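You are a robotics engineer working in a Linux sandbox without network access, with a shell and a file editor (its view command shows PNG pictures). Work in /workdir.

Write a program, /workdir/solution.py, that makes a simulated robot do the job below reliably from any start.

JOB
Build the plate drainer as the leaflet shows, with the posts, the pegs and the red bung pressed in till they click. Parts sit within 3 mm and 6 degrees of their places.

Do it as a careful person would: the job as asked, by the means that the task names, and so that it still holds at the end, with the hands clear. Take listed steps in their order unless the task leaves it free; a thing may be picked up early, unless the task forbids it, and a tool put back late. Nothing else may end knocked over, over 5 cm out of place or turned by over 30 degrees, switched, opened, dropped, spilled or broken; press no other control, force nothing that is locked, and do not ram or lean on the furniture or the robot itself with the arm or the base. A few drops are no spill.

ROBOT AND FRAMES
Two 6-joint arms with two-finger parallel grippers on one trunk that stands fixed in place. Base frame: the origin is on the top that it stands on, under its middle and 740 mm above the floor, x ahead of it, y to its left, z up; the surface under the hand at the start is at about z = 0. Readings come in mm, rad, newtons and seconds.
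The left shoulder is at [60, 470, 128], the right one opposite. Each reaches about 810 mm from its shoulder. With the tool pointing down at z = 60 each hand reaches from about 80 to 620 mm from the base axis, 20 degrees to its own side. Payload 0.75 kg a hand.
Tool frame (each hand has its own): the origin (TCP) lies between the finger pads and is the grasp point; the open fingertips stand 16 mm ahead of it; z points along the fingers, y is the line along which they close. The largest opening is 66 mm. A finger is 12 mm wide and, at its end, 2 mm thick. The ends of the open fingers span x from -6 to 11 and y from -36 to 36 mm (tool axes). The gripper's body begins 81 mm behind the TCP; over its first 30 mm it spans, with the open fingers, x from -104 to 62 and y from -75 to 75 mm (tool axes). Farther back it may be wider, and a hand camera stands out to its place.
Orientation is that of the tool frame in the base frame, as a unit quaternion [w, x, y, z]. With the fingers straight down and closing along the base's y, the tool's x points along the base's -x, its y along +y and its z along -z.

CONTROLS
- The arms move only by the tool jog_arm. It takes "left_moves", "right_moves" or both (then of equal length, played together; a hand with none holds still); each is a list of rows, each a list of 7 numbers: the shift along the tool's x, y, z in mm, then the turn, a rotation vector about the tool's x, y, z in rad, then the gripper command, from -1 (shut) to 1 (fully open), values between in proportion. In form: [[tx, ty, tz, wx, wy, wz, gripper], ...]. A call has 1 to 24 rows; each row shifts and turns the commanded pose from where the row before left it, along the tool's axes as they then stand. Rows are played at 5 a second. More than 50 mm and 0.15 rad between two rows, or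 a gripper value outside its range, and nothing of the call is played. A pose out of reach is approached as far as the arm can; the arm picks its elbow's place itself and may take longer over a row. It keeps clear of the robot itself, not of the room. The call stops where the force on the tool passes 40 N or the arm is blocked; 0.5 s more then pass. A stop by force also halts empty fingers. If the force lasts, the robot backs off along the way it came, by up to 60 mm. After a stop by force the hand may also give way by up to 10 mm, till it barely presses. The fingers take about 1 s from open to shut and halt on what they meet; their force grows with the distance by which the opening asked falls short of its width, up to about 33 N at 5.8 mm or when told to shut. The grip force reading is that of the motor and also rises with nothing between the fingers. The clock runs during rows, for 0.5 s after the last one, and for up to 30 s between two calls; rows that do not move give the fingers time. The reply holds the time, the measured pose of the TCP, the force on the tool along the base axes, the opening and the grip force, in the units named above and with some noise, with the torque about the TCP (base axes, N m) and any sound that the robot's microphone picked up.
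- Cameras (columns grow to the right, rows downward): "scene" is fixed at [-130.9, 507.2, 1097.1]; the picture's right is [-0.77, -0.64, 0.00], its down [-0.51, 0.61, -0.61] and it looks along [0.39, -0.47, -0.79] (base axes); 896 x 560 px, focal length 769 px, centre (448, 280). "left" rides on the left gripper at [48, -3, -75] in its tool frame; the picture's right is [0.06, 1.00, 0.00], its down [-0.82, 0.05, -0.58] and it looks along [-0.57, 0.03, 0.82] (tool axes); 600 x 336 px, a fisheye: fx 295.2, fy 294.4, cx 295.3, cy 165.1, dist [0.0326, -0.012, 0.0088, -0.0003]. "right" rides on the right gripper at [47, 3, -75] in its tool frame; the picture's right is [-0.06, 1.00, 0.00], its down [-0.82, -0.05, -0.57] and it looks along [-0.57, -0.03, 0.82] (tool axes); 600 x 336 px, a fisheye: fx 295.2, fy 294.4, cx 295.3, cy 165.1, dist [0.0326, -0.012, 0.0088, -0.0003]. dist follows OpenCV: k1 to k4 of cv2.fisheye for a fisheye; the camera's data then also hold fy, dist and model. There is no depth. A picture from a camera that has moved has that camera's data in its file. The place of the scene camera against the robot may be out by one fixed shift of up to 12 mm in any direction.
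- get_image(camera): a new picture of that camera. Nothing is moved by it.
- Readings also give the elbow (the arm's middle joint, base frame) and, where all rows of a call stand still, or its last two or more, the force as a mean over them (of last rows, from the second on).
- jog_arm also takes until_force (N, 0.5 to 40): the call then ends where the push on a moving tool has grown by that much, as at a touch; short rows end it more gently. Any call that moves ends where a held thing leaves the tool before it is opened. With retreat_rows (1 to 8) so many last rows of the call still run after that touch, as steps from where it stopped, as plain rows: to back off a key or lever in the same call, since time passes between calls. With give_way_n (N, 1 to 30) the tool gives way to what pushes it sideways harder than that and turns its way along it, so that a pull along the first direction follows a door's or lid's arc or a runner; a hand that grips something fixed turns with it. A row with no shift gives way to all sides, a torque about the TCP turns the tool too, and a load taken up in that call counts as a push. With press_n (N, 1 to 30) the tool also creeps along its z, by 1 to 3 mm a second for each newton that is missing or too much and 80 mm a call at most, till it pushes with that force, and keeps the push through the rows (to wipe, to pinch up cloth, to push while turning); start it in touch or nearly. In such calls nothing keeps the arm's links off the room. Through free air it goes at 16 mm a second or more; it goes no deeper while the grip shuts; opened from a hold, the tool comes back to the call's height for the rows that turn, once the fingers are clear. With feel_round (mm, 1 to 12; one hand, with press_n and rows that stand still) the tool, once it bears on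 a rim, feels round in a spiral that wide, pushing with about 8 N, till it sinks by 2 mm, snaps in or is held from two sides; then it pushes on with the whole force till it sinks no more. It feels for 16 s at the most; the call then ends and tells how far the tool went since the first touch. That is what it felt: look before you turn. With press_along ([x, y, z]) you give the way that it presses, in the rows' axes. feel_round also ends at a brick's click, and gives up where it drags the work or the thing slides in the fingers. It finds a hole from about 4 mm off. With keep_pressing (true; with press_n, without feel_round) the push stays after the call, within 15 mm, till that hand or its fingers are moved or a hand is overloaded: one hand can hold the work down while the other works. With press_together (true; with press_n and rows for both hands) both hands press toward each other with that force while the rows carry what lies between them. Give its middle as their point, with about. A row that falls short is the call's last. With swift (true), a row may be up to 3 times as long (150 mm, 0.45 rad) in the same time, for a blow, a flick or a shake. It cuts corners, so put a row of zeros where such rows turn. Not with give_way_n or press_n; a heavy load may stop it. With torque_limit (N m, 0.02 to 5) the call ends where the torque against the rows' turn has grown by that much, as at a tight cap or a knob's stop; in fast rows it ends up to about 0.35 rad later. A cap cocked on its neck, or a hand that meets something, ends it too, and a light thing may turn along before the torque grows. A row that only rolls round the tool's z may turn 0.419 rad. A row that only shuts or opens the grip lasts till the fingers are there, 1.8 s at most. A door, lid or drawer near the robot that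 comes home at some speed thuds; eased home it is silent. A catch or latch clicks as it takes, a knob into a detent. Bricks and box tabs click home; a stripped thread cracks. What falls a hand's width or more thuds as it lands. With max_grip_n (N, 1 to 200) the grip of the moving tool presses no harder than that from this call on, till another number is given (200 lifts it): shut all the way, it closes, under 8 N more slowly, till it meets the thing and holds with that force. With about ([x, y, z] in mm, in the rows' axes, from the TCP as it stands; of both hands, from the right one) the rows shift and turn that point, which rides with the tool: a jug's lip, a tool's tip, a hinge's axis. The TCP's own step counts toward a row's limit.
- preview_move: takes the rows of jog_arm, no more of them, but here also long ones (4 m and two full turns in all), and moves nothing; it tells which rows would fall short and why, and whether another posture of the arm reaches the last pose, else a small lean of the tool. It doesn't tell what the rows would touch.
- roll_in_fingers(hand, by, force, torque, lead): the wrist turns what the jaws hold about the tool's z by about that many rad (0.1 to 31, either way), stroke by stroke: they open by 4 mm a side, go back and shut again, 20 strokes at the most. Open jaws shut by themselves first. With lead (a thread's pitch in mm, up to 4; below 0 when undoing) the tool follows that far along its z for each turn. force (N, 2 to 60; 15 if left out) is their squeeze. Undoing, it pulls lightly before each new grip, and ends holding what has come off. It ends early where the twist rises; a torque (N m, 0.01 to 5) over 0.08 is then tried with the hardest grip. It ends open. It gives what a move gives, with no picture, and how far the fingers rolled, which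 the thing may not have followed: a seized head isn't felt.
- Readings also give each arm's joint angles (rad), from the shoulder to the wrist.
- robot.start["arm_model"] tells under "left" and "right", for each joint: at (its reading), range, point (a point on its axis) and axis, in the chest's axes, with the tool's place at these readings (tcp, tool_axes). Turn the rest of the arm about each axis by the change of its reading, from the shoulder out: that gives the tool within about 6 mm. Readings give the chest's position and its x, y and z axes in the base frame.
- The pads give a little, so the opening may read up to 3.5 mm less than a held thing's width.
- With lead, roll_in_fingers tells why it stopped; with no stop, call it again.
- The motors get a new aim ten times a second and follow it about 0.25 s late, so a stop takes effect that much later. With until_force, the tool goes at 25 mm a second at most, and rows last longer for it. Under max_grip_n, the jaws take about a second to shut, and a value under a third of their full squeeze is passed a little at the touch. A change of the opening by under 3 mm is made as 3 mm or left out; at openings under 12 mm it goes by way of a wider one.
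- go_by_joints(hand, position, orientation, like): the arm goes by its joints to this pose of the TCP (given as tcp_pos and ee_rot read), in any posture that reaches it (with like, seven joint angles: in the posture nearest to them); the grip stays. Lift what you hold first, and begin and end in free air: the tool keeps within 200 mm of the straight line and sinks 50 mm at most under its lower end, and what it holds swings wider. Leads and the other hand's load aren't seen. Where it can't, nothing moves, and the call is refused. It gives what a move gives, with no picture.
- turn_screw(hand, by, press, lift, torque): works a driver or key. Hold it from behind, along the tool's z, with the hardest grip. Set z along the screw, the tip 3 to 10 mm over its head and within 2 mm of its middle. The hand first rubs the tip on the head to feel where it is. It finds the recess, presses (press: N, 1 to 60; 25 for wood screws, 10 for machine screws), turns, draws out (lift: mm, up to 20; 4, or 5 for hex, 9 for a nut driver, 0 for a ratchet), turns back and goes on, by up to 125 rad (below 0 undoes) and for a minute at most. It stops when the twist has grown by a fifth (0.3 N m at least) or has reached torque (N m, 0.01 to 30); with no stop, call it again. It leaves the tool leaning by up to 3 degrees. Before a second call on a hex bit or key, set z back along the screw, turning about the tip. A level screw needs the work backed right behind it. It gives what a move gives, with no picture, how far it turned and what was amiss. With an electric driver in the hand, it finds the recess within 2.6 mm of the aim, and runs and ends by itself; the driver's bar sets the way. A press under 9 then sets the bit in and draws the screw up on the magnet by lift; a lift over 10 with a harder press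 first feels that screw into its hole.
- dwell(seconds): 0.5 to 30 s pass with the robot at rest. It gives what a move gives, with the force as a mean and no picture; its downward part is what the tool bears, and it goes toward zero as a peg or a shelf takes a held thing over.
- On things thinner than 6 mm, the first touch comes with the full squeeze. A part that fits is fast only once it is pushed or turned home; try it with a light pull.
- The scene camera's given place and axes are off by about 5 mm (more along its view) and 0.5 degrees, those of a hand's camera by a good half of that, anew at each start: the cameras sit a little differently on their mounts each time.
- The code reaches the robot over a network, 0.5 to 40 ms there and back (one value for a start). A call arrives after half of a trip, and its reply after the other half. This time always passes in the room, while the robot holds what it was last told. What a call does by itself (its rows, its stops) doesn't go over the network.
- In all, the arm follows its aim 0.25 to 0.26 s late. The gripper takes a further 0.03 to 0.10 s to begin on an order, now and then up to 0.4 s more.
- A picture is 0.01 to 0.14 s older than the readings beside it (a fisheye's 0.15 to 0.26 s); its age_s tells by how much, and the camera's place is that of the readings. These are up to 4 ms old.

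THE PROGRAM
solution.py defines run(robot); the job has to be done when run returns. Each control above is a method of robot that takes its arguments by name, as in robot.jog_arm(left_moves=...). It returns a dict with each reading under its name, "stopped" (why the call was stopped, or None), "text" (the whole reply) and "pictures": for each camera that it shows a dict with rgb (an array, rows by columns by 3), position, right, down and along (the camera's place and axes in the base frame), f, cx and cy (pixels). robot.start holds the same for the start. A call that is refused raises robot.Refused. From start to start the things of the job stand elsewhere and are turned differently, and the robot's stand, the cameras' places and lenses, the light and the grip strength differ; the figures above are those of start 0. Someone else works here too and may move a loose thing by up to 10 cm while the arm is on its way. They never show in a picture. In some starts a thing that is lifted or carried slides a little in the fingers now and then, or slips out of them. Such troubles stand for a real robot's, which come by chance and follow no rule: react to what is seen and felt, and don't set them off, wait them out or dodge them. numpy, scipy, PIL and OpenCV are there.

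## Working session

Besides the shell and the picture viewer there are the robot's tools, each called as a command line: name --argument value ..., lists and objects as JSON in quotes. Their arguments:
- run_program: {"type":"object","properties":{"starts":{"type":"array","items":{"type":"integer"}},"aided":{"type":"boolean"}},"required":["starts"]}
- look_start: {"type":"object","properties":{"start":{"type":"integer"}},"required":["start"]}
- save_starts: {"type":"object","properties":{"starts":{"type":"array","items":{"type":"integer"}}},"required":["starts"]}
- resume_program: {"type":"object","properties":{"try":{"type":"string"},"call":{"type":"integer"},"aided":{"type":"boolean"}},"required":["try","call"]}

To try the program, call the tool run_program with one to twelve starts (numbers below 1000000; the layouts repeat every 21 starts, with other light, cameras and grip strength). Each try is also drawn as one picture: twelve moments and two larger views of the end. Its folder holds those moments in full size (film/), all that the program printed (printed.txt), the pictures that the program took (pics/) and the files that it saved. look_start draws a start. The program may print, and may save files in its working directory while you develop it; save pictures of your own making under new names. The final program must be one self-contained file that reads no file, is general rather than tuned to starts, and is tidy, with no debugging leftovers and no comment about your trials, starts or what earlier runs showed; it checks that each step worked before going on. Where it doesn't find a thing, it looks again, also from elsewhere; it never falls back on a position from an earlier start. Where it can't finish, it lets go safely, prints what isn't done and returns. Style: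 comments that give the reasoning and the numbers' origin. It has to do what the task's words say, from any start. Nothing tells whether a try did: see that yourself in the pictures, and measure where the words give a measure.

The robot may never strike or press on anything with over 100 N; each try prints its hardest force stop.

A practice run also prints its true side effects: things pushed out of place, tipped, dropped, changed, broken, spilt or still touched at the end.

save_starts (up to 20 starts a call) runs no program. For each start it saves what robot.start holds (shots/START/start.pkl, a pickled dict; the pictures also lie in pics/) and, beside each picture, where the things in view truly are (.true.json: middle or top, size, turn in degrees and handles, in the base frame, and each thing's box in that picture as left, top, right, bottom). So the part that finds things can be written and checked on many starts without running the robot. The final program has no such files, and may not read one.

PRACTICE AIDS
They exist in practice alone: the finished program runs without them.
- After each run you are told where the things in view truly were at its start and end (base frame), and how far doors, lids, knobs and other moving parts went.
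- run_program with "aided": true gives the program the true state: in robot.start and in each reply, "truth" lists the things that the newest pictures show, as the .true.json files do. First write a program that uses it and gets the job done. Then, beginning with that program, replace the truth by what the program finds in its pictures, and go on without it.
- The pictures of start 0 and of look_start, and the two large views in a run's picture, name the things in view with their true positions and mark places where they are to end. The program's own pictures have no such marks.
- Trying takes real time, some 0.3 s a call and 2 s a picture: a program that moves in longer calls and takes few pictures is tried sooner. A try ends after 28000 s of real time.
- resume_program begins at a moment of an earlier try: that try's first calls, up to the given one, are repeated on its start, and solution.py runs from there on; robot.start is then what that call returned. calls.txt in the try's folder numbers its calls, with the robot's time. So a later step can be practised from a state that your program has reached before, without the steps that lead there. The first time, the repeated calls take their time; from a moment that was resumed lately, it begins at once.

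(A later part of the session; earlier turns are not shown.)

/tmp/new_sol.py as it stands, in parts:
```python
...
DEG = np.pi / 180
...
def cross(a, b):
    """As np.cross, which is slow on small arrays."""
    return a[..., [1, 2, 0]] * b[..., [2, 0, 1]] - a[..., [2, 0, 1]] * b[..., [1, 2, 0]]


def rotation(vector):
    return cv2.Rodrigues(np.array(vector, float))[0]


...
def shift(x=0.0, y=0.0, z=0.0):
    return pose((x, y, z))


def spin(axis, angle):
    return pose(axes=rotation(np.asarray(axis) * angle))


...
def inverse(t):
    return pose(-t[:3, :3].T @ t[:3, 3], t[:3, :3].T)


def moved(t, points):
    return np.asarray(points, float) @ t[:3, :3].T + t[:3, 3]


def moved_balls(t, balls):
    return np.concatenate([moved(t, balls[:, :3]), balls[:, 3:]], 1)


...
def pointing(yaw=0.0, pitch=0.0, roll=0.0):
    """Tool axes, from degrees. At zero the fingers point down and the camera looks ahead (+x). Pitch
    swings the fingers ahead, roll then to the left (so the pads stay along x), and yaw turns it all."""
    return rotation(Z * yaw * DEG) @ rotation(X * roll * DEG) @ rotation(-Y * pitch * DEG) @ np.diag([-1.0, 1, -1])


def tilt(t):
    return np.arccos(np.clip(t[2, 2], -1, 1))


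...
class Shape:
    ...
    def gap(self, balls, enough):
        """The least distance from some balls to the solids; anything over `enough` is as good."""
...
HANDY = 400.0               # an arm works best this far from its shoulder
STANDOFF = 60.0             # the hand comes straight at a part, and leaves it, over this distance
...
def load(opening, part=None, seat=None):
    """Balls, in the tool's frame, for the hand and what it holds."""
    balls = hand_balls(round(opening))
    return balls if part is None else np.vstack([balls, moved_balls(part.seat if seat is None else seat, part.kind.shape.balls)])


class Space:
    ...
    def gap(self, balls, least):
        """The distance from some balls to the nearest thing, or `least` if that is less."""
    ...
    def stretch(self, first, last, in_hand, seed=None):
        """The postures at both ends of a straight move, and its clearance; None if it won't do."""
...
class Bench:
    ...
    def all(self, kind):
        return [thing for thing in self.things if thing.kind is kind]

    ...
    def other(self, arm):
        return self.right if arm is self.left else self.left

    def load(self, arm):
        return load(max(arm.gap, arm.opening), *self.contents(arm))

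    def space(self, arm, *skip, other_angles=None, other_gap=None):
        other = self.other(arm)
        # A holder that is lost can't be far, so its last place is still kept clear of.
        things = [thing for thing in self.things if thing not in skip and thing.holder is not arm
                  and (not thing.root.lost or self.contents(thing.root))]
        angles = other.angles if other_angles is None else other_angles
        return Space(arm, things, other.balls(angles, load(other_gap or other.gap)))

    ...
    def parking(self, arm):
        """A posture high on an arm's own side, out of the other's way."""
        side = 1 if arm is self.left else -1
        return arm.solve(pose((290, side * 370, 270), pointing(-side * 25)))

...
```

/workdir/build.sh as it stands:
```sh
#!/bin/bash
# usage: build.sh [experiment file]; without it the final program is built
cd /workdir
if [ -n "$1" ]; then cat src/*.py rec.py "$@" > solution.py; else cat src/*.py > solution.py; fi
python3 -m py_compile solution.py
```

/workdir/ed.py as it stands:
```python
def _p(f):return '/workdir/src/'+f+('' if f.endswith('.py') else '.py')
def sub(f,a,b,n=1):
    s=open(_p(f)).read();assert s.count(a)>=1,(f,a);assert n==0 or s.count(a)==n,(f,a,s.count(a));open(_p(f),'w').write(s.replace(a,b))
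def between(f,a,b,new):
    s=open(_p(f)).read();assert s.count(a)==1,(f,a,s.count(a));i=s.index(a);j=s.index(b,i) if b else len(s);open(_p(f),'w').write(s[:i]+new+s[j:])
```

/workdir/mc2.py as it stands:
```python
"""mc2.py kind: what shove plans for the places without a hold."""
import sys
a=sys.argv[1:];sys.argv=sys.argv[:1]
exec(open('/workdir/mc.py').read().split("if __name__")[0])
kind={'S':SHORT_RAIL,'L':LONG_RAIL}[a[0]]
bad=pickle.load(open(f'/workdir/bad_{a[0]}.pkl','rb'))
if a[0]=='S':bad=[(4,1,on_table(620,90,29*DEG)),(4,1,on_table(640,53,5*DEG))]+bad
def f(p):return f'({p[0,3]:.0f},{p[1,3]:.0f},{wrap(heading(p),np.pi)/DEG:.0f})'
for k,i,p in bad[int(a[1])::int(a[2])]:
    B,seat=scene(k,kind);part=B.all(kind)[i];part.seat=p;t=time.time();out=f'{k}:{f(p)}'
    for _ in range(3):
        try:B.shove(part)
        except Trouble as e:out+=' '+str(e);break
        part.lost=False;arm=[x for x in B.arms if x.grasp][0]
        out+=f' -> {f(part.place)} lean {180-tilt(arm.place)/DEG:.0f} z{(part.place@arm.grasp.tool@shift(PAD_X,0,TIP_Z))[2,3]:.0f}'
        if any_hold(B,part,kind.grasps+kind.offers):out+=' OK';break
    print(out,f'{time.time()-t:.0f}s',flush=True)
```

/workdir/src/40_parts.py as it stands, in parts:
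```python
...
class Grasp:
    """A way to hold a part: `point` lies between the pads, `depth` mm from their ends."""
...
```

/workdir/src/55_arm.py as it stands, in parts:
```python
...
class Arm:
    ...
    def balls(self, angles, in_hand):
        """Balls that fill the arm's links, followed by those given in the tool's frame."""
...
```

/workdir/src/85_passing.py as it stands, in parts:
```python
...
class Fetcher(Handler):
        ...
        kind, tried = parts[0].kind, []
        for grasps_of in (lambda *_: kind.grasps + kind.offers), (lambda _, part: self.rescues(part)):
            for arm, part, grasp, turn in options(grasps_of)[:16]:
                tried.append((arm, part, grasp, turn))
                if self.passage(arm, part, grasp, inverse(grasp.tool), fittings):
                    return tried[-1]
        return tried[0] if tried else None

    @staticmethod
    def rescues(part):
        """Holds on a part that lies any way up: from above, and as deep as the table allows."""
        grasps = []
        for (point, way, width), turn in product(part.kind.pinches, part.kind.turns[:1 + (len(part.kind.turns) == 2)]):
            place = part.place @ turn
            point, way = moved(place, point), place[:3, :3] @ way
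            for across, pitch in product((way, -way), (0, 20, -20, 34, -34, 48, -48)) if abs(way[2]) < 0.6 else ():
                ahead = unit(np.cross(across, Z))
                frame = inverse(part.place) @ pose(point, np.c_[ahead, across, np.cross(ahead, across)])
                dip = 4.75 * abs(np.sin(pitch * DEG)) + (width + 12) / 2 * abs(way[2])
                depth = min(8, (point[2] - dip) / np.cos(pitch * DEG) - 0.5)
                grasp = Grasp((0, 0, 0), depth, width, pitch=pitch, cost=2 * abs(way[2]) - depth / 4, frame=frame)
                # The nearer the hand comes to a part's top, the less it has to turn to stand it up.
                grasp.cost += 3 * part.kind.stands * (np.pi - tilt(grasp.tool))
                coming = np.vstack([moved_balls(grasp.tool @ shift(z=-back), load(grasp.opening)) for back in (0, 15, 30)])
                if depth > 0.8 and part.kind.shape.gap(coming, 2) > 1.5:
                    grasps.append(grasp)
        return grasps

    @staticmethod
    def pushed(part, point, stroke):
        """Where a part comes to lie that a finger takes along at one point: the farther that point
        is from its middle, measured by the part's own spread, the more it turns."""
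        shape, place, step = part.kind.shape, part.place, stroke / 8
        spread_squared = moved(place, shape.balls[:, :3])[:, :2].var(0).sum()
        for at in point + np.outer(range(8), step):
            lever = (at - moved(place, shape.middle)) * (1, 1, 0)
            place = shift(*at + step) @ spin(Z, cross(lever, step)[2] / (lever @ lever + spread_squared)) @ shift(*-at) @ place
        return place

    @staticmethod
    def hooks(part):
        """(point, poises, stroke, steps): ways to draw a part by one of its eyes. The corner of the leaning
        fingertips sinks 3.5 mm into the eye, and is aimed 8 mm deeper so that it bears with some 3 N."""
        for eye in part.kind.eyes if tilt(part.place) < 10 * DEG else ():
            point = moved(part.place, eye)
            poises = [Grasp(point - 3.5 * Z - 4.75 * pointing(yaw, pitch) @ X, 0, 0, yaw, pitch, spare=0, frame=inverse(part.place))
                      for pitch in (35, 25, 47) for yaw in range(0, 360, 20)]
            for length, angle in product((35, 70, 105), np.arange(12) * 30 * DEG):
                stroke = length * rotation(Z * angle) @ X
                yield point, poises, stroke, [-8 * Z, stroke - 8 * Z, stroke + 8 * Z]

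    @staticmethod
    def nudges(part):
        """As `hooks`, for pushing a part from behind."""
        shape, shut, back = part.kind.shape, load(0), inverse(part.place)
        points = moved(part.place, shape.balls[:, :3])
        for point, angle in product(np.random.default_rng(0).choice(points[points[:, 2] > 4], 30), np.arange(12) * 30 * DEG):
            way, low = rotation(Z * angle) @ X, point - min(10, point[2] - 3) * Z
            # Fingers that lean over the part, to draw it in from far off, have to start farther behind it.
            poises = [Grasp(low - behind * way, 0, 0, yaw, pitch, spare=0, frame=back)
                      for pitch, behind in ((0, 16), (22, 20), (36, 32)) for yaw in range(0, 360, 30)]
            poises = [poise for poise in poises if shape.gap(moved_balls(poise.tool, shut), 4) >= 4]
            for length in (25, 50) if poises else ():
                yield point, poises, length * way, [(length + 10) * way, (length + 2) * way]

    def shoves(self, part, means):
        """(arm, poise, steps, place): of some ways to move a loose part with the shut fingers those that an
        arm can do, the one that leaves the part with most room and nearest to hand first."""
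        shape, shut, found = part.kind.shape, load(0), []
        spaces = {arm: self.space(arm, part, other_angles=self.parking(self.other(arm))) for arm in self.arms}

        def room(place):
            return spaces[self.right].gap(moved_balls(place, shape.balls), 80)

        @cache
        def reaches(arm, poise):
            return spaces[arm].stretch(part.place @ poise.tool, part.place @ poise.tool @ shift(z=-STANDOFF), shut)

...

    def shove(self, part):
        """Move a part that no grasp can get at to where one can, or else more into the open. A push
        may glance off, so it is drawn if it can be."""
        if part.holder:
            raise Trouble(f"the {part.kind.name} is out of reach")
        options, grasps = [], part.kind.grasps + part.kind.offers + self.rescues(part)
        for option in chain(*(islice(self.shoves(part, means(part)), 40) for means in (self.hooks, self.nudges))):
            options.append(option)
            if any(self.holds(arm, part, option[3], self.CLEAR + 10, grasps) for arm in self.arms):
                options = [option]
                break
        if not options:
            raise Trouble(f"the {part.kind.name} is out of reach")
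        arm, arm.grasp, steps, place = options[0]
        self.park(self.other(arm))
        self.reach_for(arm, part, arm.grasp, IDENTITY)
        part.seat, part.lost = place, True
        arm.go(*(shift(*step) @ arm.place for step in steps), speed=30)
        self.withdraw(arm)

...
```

run_program --starts '[130,9,1]' --aided true

```text
start 130: the program ran to its end; ended at 704 s after 269 calls; force stops 1, the hardest at 42 N; side effects: none; picture: runs/029_start130/film.png
truly, at the start (base frame, mm): drainer base middle [409.0, -158.0, 16.0], turned -93.0 degrees; plate hoop middle [289.0, 186.0, 52.0], turned -82.0 degrees; plate hoop middle [293.0, 156.0, 52.0], turned -82.0 degrees; plate hoop middle [297.0, 126.0, 52.0], turned -82.0 degrees; plate hoop middle [301.0, 97.0, 52.0], turned -82.0 degrees; plate hoop middle [305.0, 67.0, 52.0], turned -82.0 degrees; plate hoop middle [309.0, 37.0, 52.0], turned -82.0 degrees; spoon caddy middle [429.0, -413.0, 43.0], turned -14.0 degrees; caddy divider middle [285.0, 216.0, 81.0], turned 8.0 degrees; long rail middle [161.0, -245.0, 5.0], turned -103.0 degrees; short rail middle [446.0, 134.0, 5.0], turned -91.0 degrees; long rail middle [366.0, -535.0, 5.0], turned -2.0 degrees; short rail middle [631.0, 123.0, 5.0], turned 28.0 degrees; drain bung middle [162.0, 39.0, 13.0], turned 54.0 degrees; corner post middle [281.0, -358.0, 60.0], turned -91.0 degrees; corner post middle [280.0, -403.0, 60.0], turned -91.0 degrees
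truly, at the end (base frame, mm): drainer base middle [409.0, -158.0, 16.0], turned -93.0 degrees; plate hoop middle [286.0, 185.0, 52.0], turned -82.0 degrees; plate hoop middle [290.0, 155.0, 52.0], turned -82.0 degrees; plate hoop middle [294.0, 126.0, 52.0], turned -81.0 degrees; plate hoop middle [299.0, 96.0, 52.0], turned -81.0 degrees; plate hoop middle [303.0, 66.0, 52.0], turned -81.0 degrees; plate hoop middle [308.0, 37.0, 52.0], turned -81.0 degrees; spoon caddy middle [429.0, -413.0, 43.0], turned -14.0 degrees; caddy divider middle [281.0, 215.0, 81.0], turned 9.0 degrees; long rail middle [211.0, -247.0, 5.0], turned -108.0 degrees; short rail middle [364.0, 103.0, 5.0], turned -83.0 degrees; long rail middle [500.0, -525.0, 5.0], turned -2.0 degrees; short rail middle [508.0, 268.0, 5.0], turned 15.0 degrees; drain bung middle [162.0, 39.0, 13.0], turned 54.0 degrees; corner post middle [281.0, -358.0, 60.0], turned -91.0 degrees; corner post middle [280.0, -403.0, 60.0], turned -91.0 degrees
s l lean 35 (639,118,28) want (588,120,5) got (578,150,28) Fmax 10
s l lean 35 (578,150,28) want (538,161,74) got (498,189,38) Fmax 10
s l lean 35 (498,189,38) want (516,233,-7) got (514,263,15) Fmax 16
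s l lean 35 (451,129,89) want (434,104,-61) got (368,98,-84) Fmax 10
the short rail is out of reach
the short rail is out of reach
l l lean 35 (164,-250,77) want (193,-232,58) got (209,-255,71) Fmax 13
the right arm stopped in row 4 (right hand): the force on the tool passed its limit at 42 N (the readings are from after the stop); the commanded pose is now the measured one
l r lean 36 (368,-539,-3) want (398,-534,3) got (396,-529,-2) Fmax 16
l r lean 36 (396,-529,-2) want (501,-532,-1) got (503,-529,-2) Fmax 12
real 1208 rss 261 cpu 387

start 9: the program ran to its end; ended at 986 s after 353 calls; force stops 0; side effects: none; picture: runs/029_start9/film.png
truly, at the start (base frame, mm): drainer base middle [398.0, -172.0, 16.0], turned -97.0 degrees; plate hoop middle [324.0, 186.0, 52.0], turned -106.0 degrees; plate hoop middle [316.0, 157.0, 52.0], turned -106.0 degrees; plate hoop middle [307.0, 129.0, 52.0], turned -106.0 degrees; plate hoop middle [299.0, 100.0, 52.0], turned -106.0 degrees; plate hoop middle [290.0, 71.0, 52.0], turned -106.0 degrees; plate hoop middle [282.0, 42.0, 52.0], turned -106.0 degrees; spoon caddy middle [550.0, -492.0, 43.0], turned 77.0 degrees; caddy divider middle [332.0, 215.0, 81.0], turned -16.0 degrees; long rail middle [146.0, -11.0, 5.0], turned -81.0 degrees; short rail middle [427.0, 168.0, 5.0], turned -95.0 degrees; long rail middle [229.0, -231.0, 5.0], turned -90.0 degrees; short rail middle [600.0, 150.0, 5.0], turned 67.0 degrees; drain bung middle [235.0, 333.0, 13.0], turned -41.0 degrees; corner post middle [291.0, -433.0, 60.0], turned -82.0 degrees; corner post middle [297.0, -478.0, 60.0], turned -82.0 degrees
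truly, at the end (base frame, mm): drainer base middle [398.0, -172.0, 16.0], turned -97.0 degrees; plate hoop middle [324.0, 186.0, 52.0], turned -106.0 degrees; plate hoop middle [316.0, 157.0, 52.0], turned -106.0 degrees; plate hoop middle [307.0, 129.0, 52.0], turned -106.0 degrees; plate hoop middle [299.0, 100.0, 52.0], turned -106.0 degrees; plate hoop middle [290.0, 71.0, 52.0], turned -106.0 degrees; plate hoop middle [282.0, 42.0, 52.0], turned -106.0 degrees; spoon caddy middle [550.0, -492.0, 43.0], turned 77.0 degrees; caddy divider middle [332.0, 215.0, 81.0], turned -16.0 degrees; long rail middle [114.0, 33.0, 5.0], turned -89.0 degrees; short rail middle [446.0, 314.0, 5.0], turned -95.0 degrees; long rail middle [248.0, -144.0, 5.0], turned -103.0 degrees; short rail middle [598.0, 96.0, 5.0], turned 43.0 degrees; drain bung middle [235.0, 333.0, 13.0], turned -41.0 degrees; corner post middle [291.0, -433.0, 60.0], turned -82.0 degrees; corner post middle [297.0, -478.0, 60.0], turned -82.0 degrees
s l lean 36 (427,174,85) want (458,269,70) got (480,259,85) Fmax 11
s l lean 36 (480,259,85) want (455,267,-63) got (416,255,84) Fmax 7
s l lean 36 (416,255,84) want (427,314,-79) got (448,311,85) Fmax 16
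s l lean 35 (602,148,67) want (610,180,73) got (604,179,69) Fmax 14
s l lean 36 (604,179,69) want (590,157,80) got (577,162,70) Fmax 14
s l lean 34 (577,162,70) want (582,113,26) got (601,94,43) Fmax 15
l l lean 35 (147,-13,-81) want (178,44,73) got (219,31,-89) Fmax 10
l l lean 37 (219,31,-89) want (180,50,-59) got (116,29,-89) Fmax 6
l r lean 35 (232,-235,-90) want (222,-151,72) got (197,-148,84) Fmax 6
l l lean 35 (197,-148,84) want (222,-135,64) got (251,-147,77) Fmax 20
real 1704 rss 262 cpu 577

start 1: the program ran to its end; ended at 755 s after 292 calls; force stops 0; side effects: none; picture: runs/029_start1/film.png
truly, at the start (base frame, mm): drainer base middle [404.0, -223.0, 16.0], turned -90.0 degrees; plate hoop middle [401.0, 131.0, 52.0], turned -110.0 degrees; plate hoop middle [391.0, 103.0, 52.0], turned -110.0 degrees; plate hoop middle [381.0, 75.0, 52.0], turned -110.0 degrees; plate hoop middle [370.0, 47.0, 52.0], turned -110.0 degrees; plate hoop middle [360.0, 19.0, 52.0], turned -110.0 degrees; plate hoop middle [350.0, -10.0, 52.0], turned -110.0 degrees; spoon caddy middle [451.0, -516.0, 43.0], turned -106.0 degrees; caddy divider middle [411.0, 160.0, 81.0], turned -20.0 degrees; long rail middle [135.0, -191.0, 5.0], turned 56.0 degrees; short rail middle [248.0, 49.0, 5.0], turned -95.0 degrees; long rail middle [316.0, -603.0, 5.0], turned -9.0 degrees; short rail middle [500.0, 77.0, 5.0], turned -88.0 degrees; drain bung middle [575.0, 170.0, 13.0], turned -70.0 degrees; corner post middle [206.0, -451.0, 60.0], turned -57.0 degrees; corner post middle [230.0, -489.0, 60.0], turned -57.0 degrees
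truly, at the end (base frame, mm): drainer base middle [404.0, -223.0, 16.0], turned -90.0 degrees; plate hoop middle [401.0, 131.0, 52.0], turned -110.0 degrees; plate hoop middle [391.0, 103.0, 52.0], turned -110.0 degrees; plate hoop middle [381.0, 75.0, 52.0], turned -110.0 degrees; plate hoop middle [370.0, 47.0, 52.0], turned -110.0 degrees; plate hoop middle [360.0, 19.0, 52.0], turned -110.0 degrees; plate hoop middle [350.0, -10.0, 52.0], turned -110.0 degrees; spoon caddy middle [451.0, -516.0, 43.0], turned -106.0 degrees; caddy divider middle [411.0, 160.0, 81.0], turned -20.0 degrees; long rail middle [92.0, -166.0, 5.0], turned 56.0 degrees; short rail middle [159.0, 74.0, 5.0], turned -97.0 degrees; long rail middle [316.0, -603.0, 5.0], turned -9.0 degrees; short rail middle [538.0, 121.0, 5.0], turned -102.0 degrees; corner post middle [206.0, -451.0, 60.0], turned -57.0 degrees; corner post middle [230.0, -489.0, 60.0], turned -57.0 degrees; corner post middle [254.0, -527.0, 60.0], turned -57.0 degrees
s l lean 36 (251,50,85) want (233,69,54) got (193,81,84) Fmax 9
s l lean 37 (193,81,84) want (168,89,-64) got (126,75,85) Fmax 10
s l lean 36 (126,75,85) want (139,80,69) got (159,67,84) Fmax 9
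s l lean 36 (501,71,-87) want (500,106,-86) got (500,101,-88) Fmax 16
s l lean 35 (500,101,-88) want (510,20,62) got (540,10,82) Fmax 12
s l lean 37 (540,10,82) want (547,115,87) got (538,111,79) Fmax 9
l l lean 35 (136,-201,56) want (182,-155,48) got (192,-167,55) Fmax 10
l l lean 37 (192,-167,55) want (148,-191,83) got (93,-175,56) Fmax 9
the long rail is out of reach
the long rail is out of reach
real 1351 rss 263 cpu 466
```

```bash
cd /workdir && grep -n -B6 -A3 "stopped in row" runs/029_start130/trace.txt | cut -c1-160; cat > t44.py <<'EOF'
import pickle,numpy as np
np.set_printoptions(suppress=True,precision=2,linewidth=200)
L=pickle.load(open('runs/029_start130/log.pkl','rb'))
j=[i for i,(n,k,o) in enumerate(L) if o.get('stopped')][0]
for i in range(j-7,j+3):
    n,k,o=L[i]
    if n!='jog_arm' or 'right_moves' not in k:continue
    print(i,len(k['right_moves']),o['right_tcp_pos'],o['right_contact_force'],o['right_finger_gap'],o['right_joint angles'])
print(np.array(L[j][1]['right_moves']))
EOF
python3 t44.py
```

```text
205-   [200] r long rail n=130 s=0.75 [28.5  1.7  0.2] [0.1 0.1 0.5] 
206-   [202] r long rail n=167 s=0.81 [29.   1.5  0.5] [-0.2 -0.   0.8] 
207-< rummage True
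208-> reach_for right long rail grasp[]  #203 t=513.4 cpu=306
209-   [206] r long rail n=74 s=0.74 [-1.1  0.2  0.1] [ 0.4 -0.3  0.1] 
210-< reach_for [-0.    0.01 -0.74  0.    0.    0.  ]
211:    211 right stopped in row 4 (right hand): the force on the tool passed its limit at 42 N (the readings are from after the stop); the commanded pose is no
212-> recover #212 t=537.8 cpu=306
213-> reach_for right long rail grasp[]  #212 t=537.8 cpu=306
214-   [214] r long rail n=254 s=0.69 [-1.3 -0.6 -0.8] [0.  0.  0.4] 
204 24 [174.6, -327.9, 85.0] [2.2, 5.8, 0.5] 0.0 [1.148, -0.079, 0.0, 2.292, -0.236, 1.466, 1.977]
205 6 [165.8, -346.0, 76.5] [2.2, 6.2, -1.8] 0.0 [1.244, -0.105, 0.0, 2.389, -0.311, 1.438, 2.758]
207 4 [170.5, -369.5, 42.8] [-0.1, 2.2, 4.0] 0.0 [1.197, -0.059, 0.0, 2.499, -0.351, 1.286, 2.773]
208 2 [169.6, -376.1, 34.7] [-0.1, 1.5, 3.2] 0.0 [1.185, -0.047, 0.0, 2.527, -0.356, 1.248, 2.782]
209 2 [170.1, -379.3, 30.4] [1.1, 3.0, 2.4] 0.0 [1.178, -0.038, 0.0, 2.541, -0.365, 1.225, 2.782]
210 2 [171.1, -380.6, 28.1] [-0.4, 2.0, 4.2] 0.0 [1.171, -0.033, 0.0, 2.546, -0.368, 1.213, 2.782]
211 18 [172.0, -380.6, 27.6] [-0.8, 2.6, 5.7] 0.0 [1.176, -0.019, 0.0, 2.543, -0.377, 1.218, 2.794]
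212 2 [172.0, -380.7, 27.6] [-1.6, 2.0, 4.4] 0.0 [1.175, -0.019, 0.0, 2.543, -0.377, 1.218, 2.793]
213 14 [516.0, -508.0, 70.2] [-12.3, -1.1, 1.9] 0.0 [0.119, 0.691, 0.0, 1.185, -0.482, 1.686, 2.253]
[[ 2.46 -0.05  3.05  0.    0.   -0.   -1.  ]
 [ 2.4   0.01  3.18 -0.    0.   -0.   -1.  ]
 [ 6.67  2.47 -6.55 -0.    0.01  0.   -1.  ]
 [ 4.59  1.08 -3.47 -0.    0.    0.   -1.  ]
 [ 4.59  1.08 -3.47 -0.    0.    0.   -1.  ]
 [ 4.59  1.08 -3.47 -0.    0.    0.   -1.  ]
 [ 4.59  1.07 -3.47 -0.    0.    0.   -1.  ]
 [ 4.58  1.07 -3.47 -0.    0.    0.   -1.  ]
 [ 4.58  1.07 -3.47 -0.    0.    0.   -1.  ]
 [ 4.58  1.07 -3.47 -0.    0.    0.   -1.  ]
 [ 4.58  1.07 -3.47 -0.    0.    0.   -1.  ]
 [ 4.58  1.07 -3.47 -0.    0.    0.   -1.  ]
 [ 4.58  1.06 -3.47 -0.    0.    0.   -1.  ]
 [ 4.58  1.06 -3.47 -0.    0.    0.   -1.  ]
 [-3.85  0.66 -7.1  -0.01  0.01  0.   -1.  ]
 [-3.23 -0.02 -4.28  0.   -0.    0.   -1.  ]
 [-3.23 -0.02 -4.28  0.   -0.    0.   -1.  ]
 [ 0.    0.    0.    0.    0.    0.   -1.  ]]
```

```bash
cd /workdir && cat > e.py <<'EOF'
from ed import *
between('85_passing', '''    @staticmethod
    def pushed(part, point, stroke):''', '    def shove(self, part):', '''    @staticmethod
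    def hooks(part):
        """Ways to draw a part by one of its eyes, as (poises of the hand, its steps, the part's places on the way).

        The corner of the leaning fingertips sinks 3.5 mm into the eye, and is aimed 8 mm deeper to bear
        with a few newtons. Their friction then keeps the part from turning.
        """
        for eye in part.kind.eyes if tilt(part.place) < 10 * DEG else ():
            corner, back = moved(part.place, eye) - 3.5 * Z, inverse(part.place)
            poises = [Grasp(corner - 4.75 * pointing(yaw, pitch) @ X, 0, 0, yaw, pitch, spare=0, frame=back)
                      for pitch in (35, 25, 47) for yaw in range(0, 360, 20)]
            for length, angle in product((35, 70, 105), np.arange(24) * 15 * DEG):
                stroke = length * rotation(Z * angle) @ X
                places = [shift(*share * stroke) @ part.place for share in np.linspace(0, 1, 8)[1:]]
                yield poises, [-8 * Z, stroke - 8 * Z, stroke + 8 * Z], places

    @staticmethod
    def pushes(part):
        """As `hooks`, for pushing a part from behind. The farther from its middle it is met, measured
        by its own spread, the more it turns."""
        shape, shut, back = part.kind.shape, load(0), inverse(part.place)
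        points = moved(part.place, shape.balls[:, :3])
        spread_squared = points[:, :2].var(0).sum()
        for point, angle in product(np.random.default_rng(0).choice(points[points[:, 2] > 4], 30), np.arange(12) * 30 * DEG):
            way, low, places = rotation(Z * angle) @ X, point - min(10, point[2] - 3) * Z, [part.place]
            # Fingers that lean over the part, to draw it in from far off, have to start farther behind it.
            poises = [Grasp(low - behind * way, 0, 0, yaw, pitch, spare=0, frame=back)
                      for pitch, behind in ((0, 16), (22, 20), (36, 32)) for yaw in range(0, 360, 30)]
            poises = [poise for poise in poises if shape.gap(moved_balls(poise.tool, shut), 4) >= 4]
            for at in point + np.outer(range(0, 50, 5), way):
                lever = (at - moved(places[-1], shape.middle)) * (1, 1, 0)
                turn = spin(Z, cross(lever, 5 * way)[2] / (lever @ lever + spread_squared))
                places.append(shift(*at + 5 * way) @ turn @ shift(*-at) @ places[-1])
            for length in (25, 50) if poises else ():
                yield poises, [(length + 10) * way, (length + 2) * way], places[length // 5::-3][::-1]

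    def shoves(self, part, ways):
        """(arm, poise, steps, place) for those of some ways to move a part that an arm can take, the
        one that leaves the part with most room and nearest to hand first."""
        shape, shut, found = part.kind.shape, load(0), []
        spaces = {arm: self.space(arm, part, other_angles=self.parking(self.other(arm))) for arm in self.arms}

        def room(place):
            return spaces[self.right].gap(moved_balls(place, shape.balls), 80)

        @cache
        def reaches(arm, poise):
            return spaces[arm].stretch(part.place @ poise.tool, part.place @ poise.tool @ shift(z=-STANDOFF), shut)

        least = min(room(part.place), 3) - 1
        for poises, steps, places in ways:
            if all(room(place) > least for place in places):
                far = min(abs(np.linalg.norm(moved(places[-1], shape.middle) - arm.chain.points[0]) - HANDY) for arm in self.arms)
                found.append((far / 2 - room(places[-1]), poises, steps, places[-1]))
        for (_, poises, steps, place), arm in product(sorted(found, key=lambda way: way[0]), self.arms):
            for poise in (poise for poise in poises if reaches(arm, poise)):
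                end = shift(*steps[-1][:2]) @ part.place @ poise.tool
                if all(spaces[arm].stretch(end, other, shut) for other in (part.place @ poise.tool, end @ shift(z=-STANDOFF))):
                    yield arm, poise, steps, place
                    break

''')
sub('85_passing', '''chain(*(islice(self.shoves(part, means(part)), 40) for means in (self.hooks, self.nudges))):''',
 '''chain(*(islice(self.shoves(part, ways), 50) for ways in (self.hooks(part), self.pushes(part)))):''')
EOF
python3 e.py && ./build.sh none.py && (timeout 560 python3 mc2.py S 0 2 > o1.txt 2>&1 &
(timeout 400 python3 mc2.py S 1 2; timeout 160 python3 mc2.py L 0 1) > o2.txt 2>&1; wait); cat o1.txt o2.txt
```

```text
4:(620,90,29) -> (602,158,29) lean 47 z10 OK 5s
2:(418,140,-82) -> (418,245,-82) lean 35 z9 OK 7s
4:(651,111,29) -> (602,161,29) lean 35 z9 OK 5s
4:(617,98,28) -> (599,165,28) lean 47 z10 OK 5s
9:(626,151,57) -> (525,124,57) lean 35 z9 OK 11s
9:(673,169,75) -> (568,169,75) lean 35 z9 OK 7s
10:(532,-70,-90) -> (515,-100,-90) lean 47 z10 OK 10s
10:(513,-181,-85) the short rail is out of reach 27s
14:(632,159,63) -> (531,186,63) lean 35 z9 OK 9s
15:(672,160,-79) -> (567,160,-79) lean 35 z9 OK 6s
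15:(676,167,-90) -> (571,167,-90) lean 47 z10 OK 8s
16:(652,123,37) -> (547,123,37) lean 47 z10 OK 7s
17:(645,225,-38) -> (540,225,-38) lean 35 z9 OK 10s
18:(630,100,-75) -> (525,100,-75) lean 47 z10 OK 10s
19:(698,143,-73) -> (597,170,-73) lean 35 z9 OK 6s
19:(681,153,-79) -> (614,171,-79) lean 47 z10 OK 4s
4:(640,53,5) the short rail is out of reach 14s
3:(620,66,3) -> (567,157,3) lean 35 z9 OK 6s
4:(600,88,30) -> (600,158,30) lean 47 z10 OK 8s
4:(582,88,41) -> (582,158,41) lean 47 z10 OK 8s
9:(677,157,63) -> (572,157,63) lean 47 z10 OK 7s
10:(522,-105,84) -> (504,-74,84) lean 47 z10 OK 18s
10:(495,-117,89) -> (512,-87,89) lean 35 z9 OK 12s
10:(513,-159,-79) the short rail is out of reach 21s
14:(623,161,58) -> (553,161,58) lean 35 z9 OK 11s
15:(704,167,-88) -> (711,179,81) lean 36 z3 -> (641,179,81) lean 47 z10 -> (536,179,81) lean 35 z9 OK 53s
15:(707,181,-88) a way is out of the left arm's reach 17s
16:(656,131,31) -> (551,131,31) lean 35 z9 OK 5s
18:(615,114,-55) -> (545,114,-55) lean 48 z10 OK 5s
19:(662,160,-78) -> (594,178,-78) lean 47 z10 OK 4s
19:(676,149,-85) -> (609,167,-85) lean 47 z10 OK 3s
1:(358,-601,-5) -> (459,-574,-5) lean 35 z9 OK 4s
1:(292,-632,0) -> (383,-579,0) lean 47 z10 OK 11s
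1:(306,-622,4) -> (407,-595,4) lean 47 z10 OK 5s
1:(352,-606,-1) -> (453,-578,-1) lean 35 z9 OK 4s
4:(335,-570,0) -> (426,-517,0) lean 47 z10 OK 5s
4:(352,-560,-2) -> (453,-533,-2) lean 47 z10 OK 5s
4:(410,-564,7) -> (471,-529,7) lean 35 z9 OK 5s
```

```bash
cd /workdir && ./build.sh none.py && timeout 300 python3 fake.py quick 4 2>&1 | tail -3; cp -r src old/src_030
```

```text
== 4
real 108 rss 111 cpu 60
```

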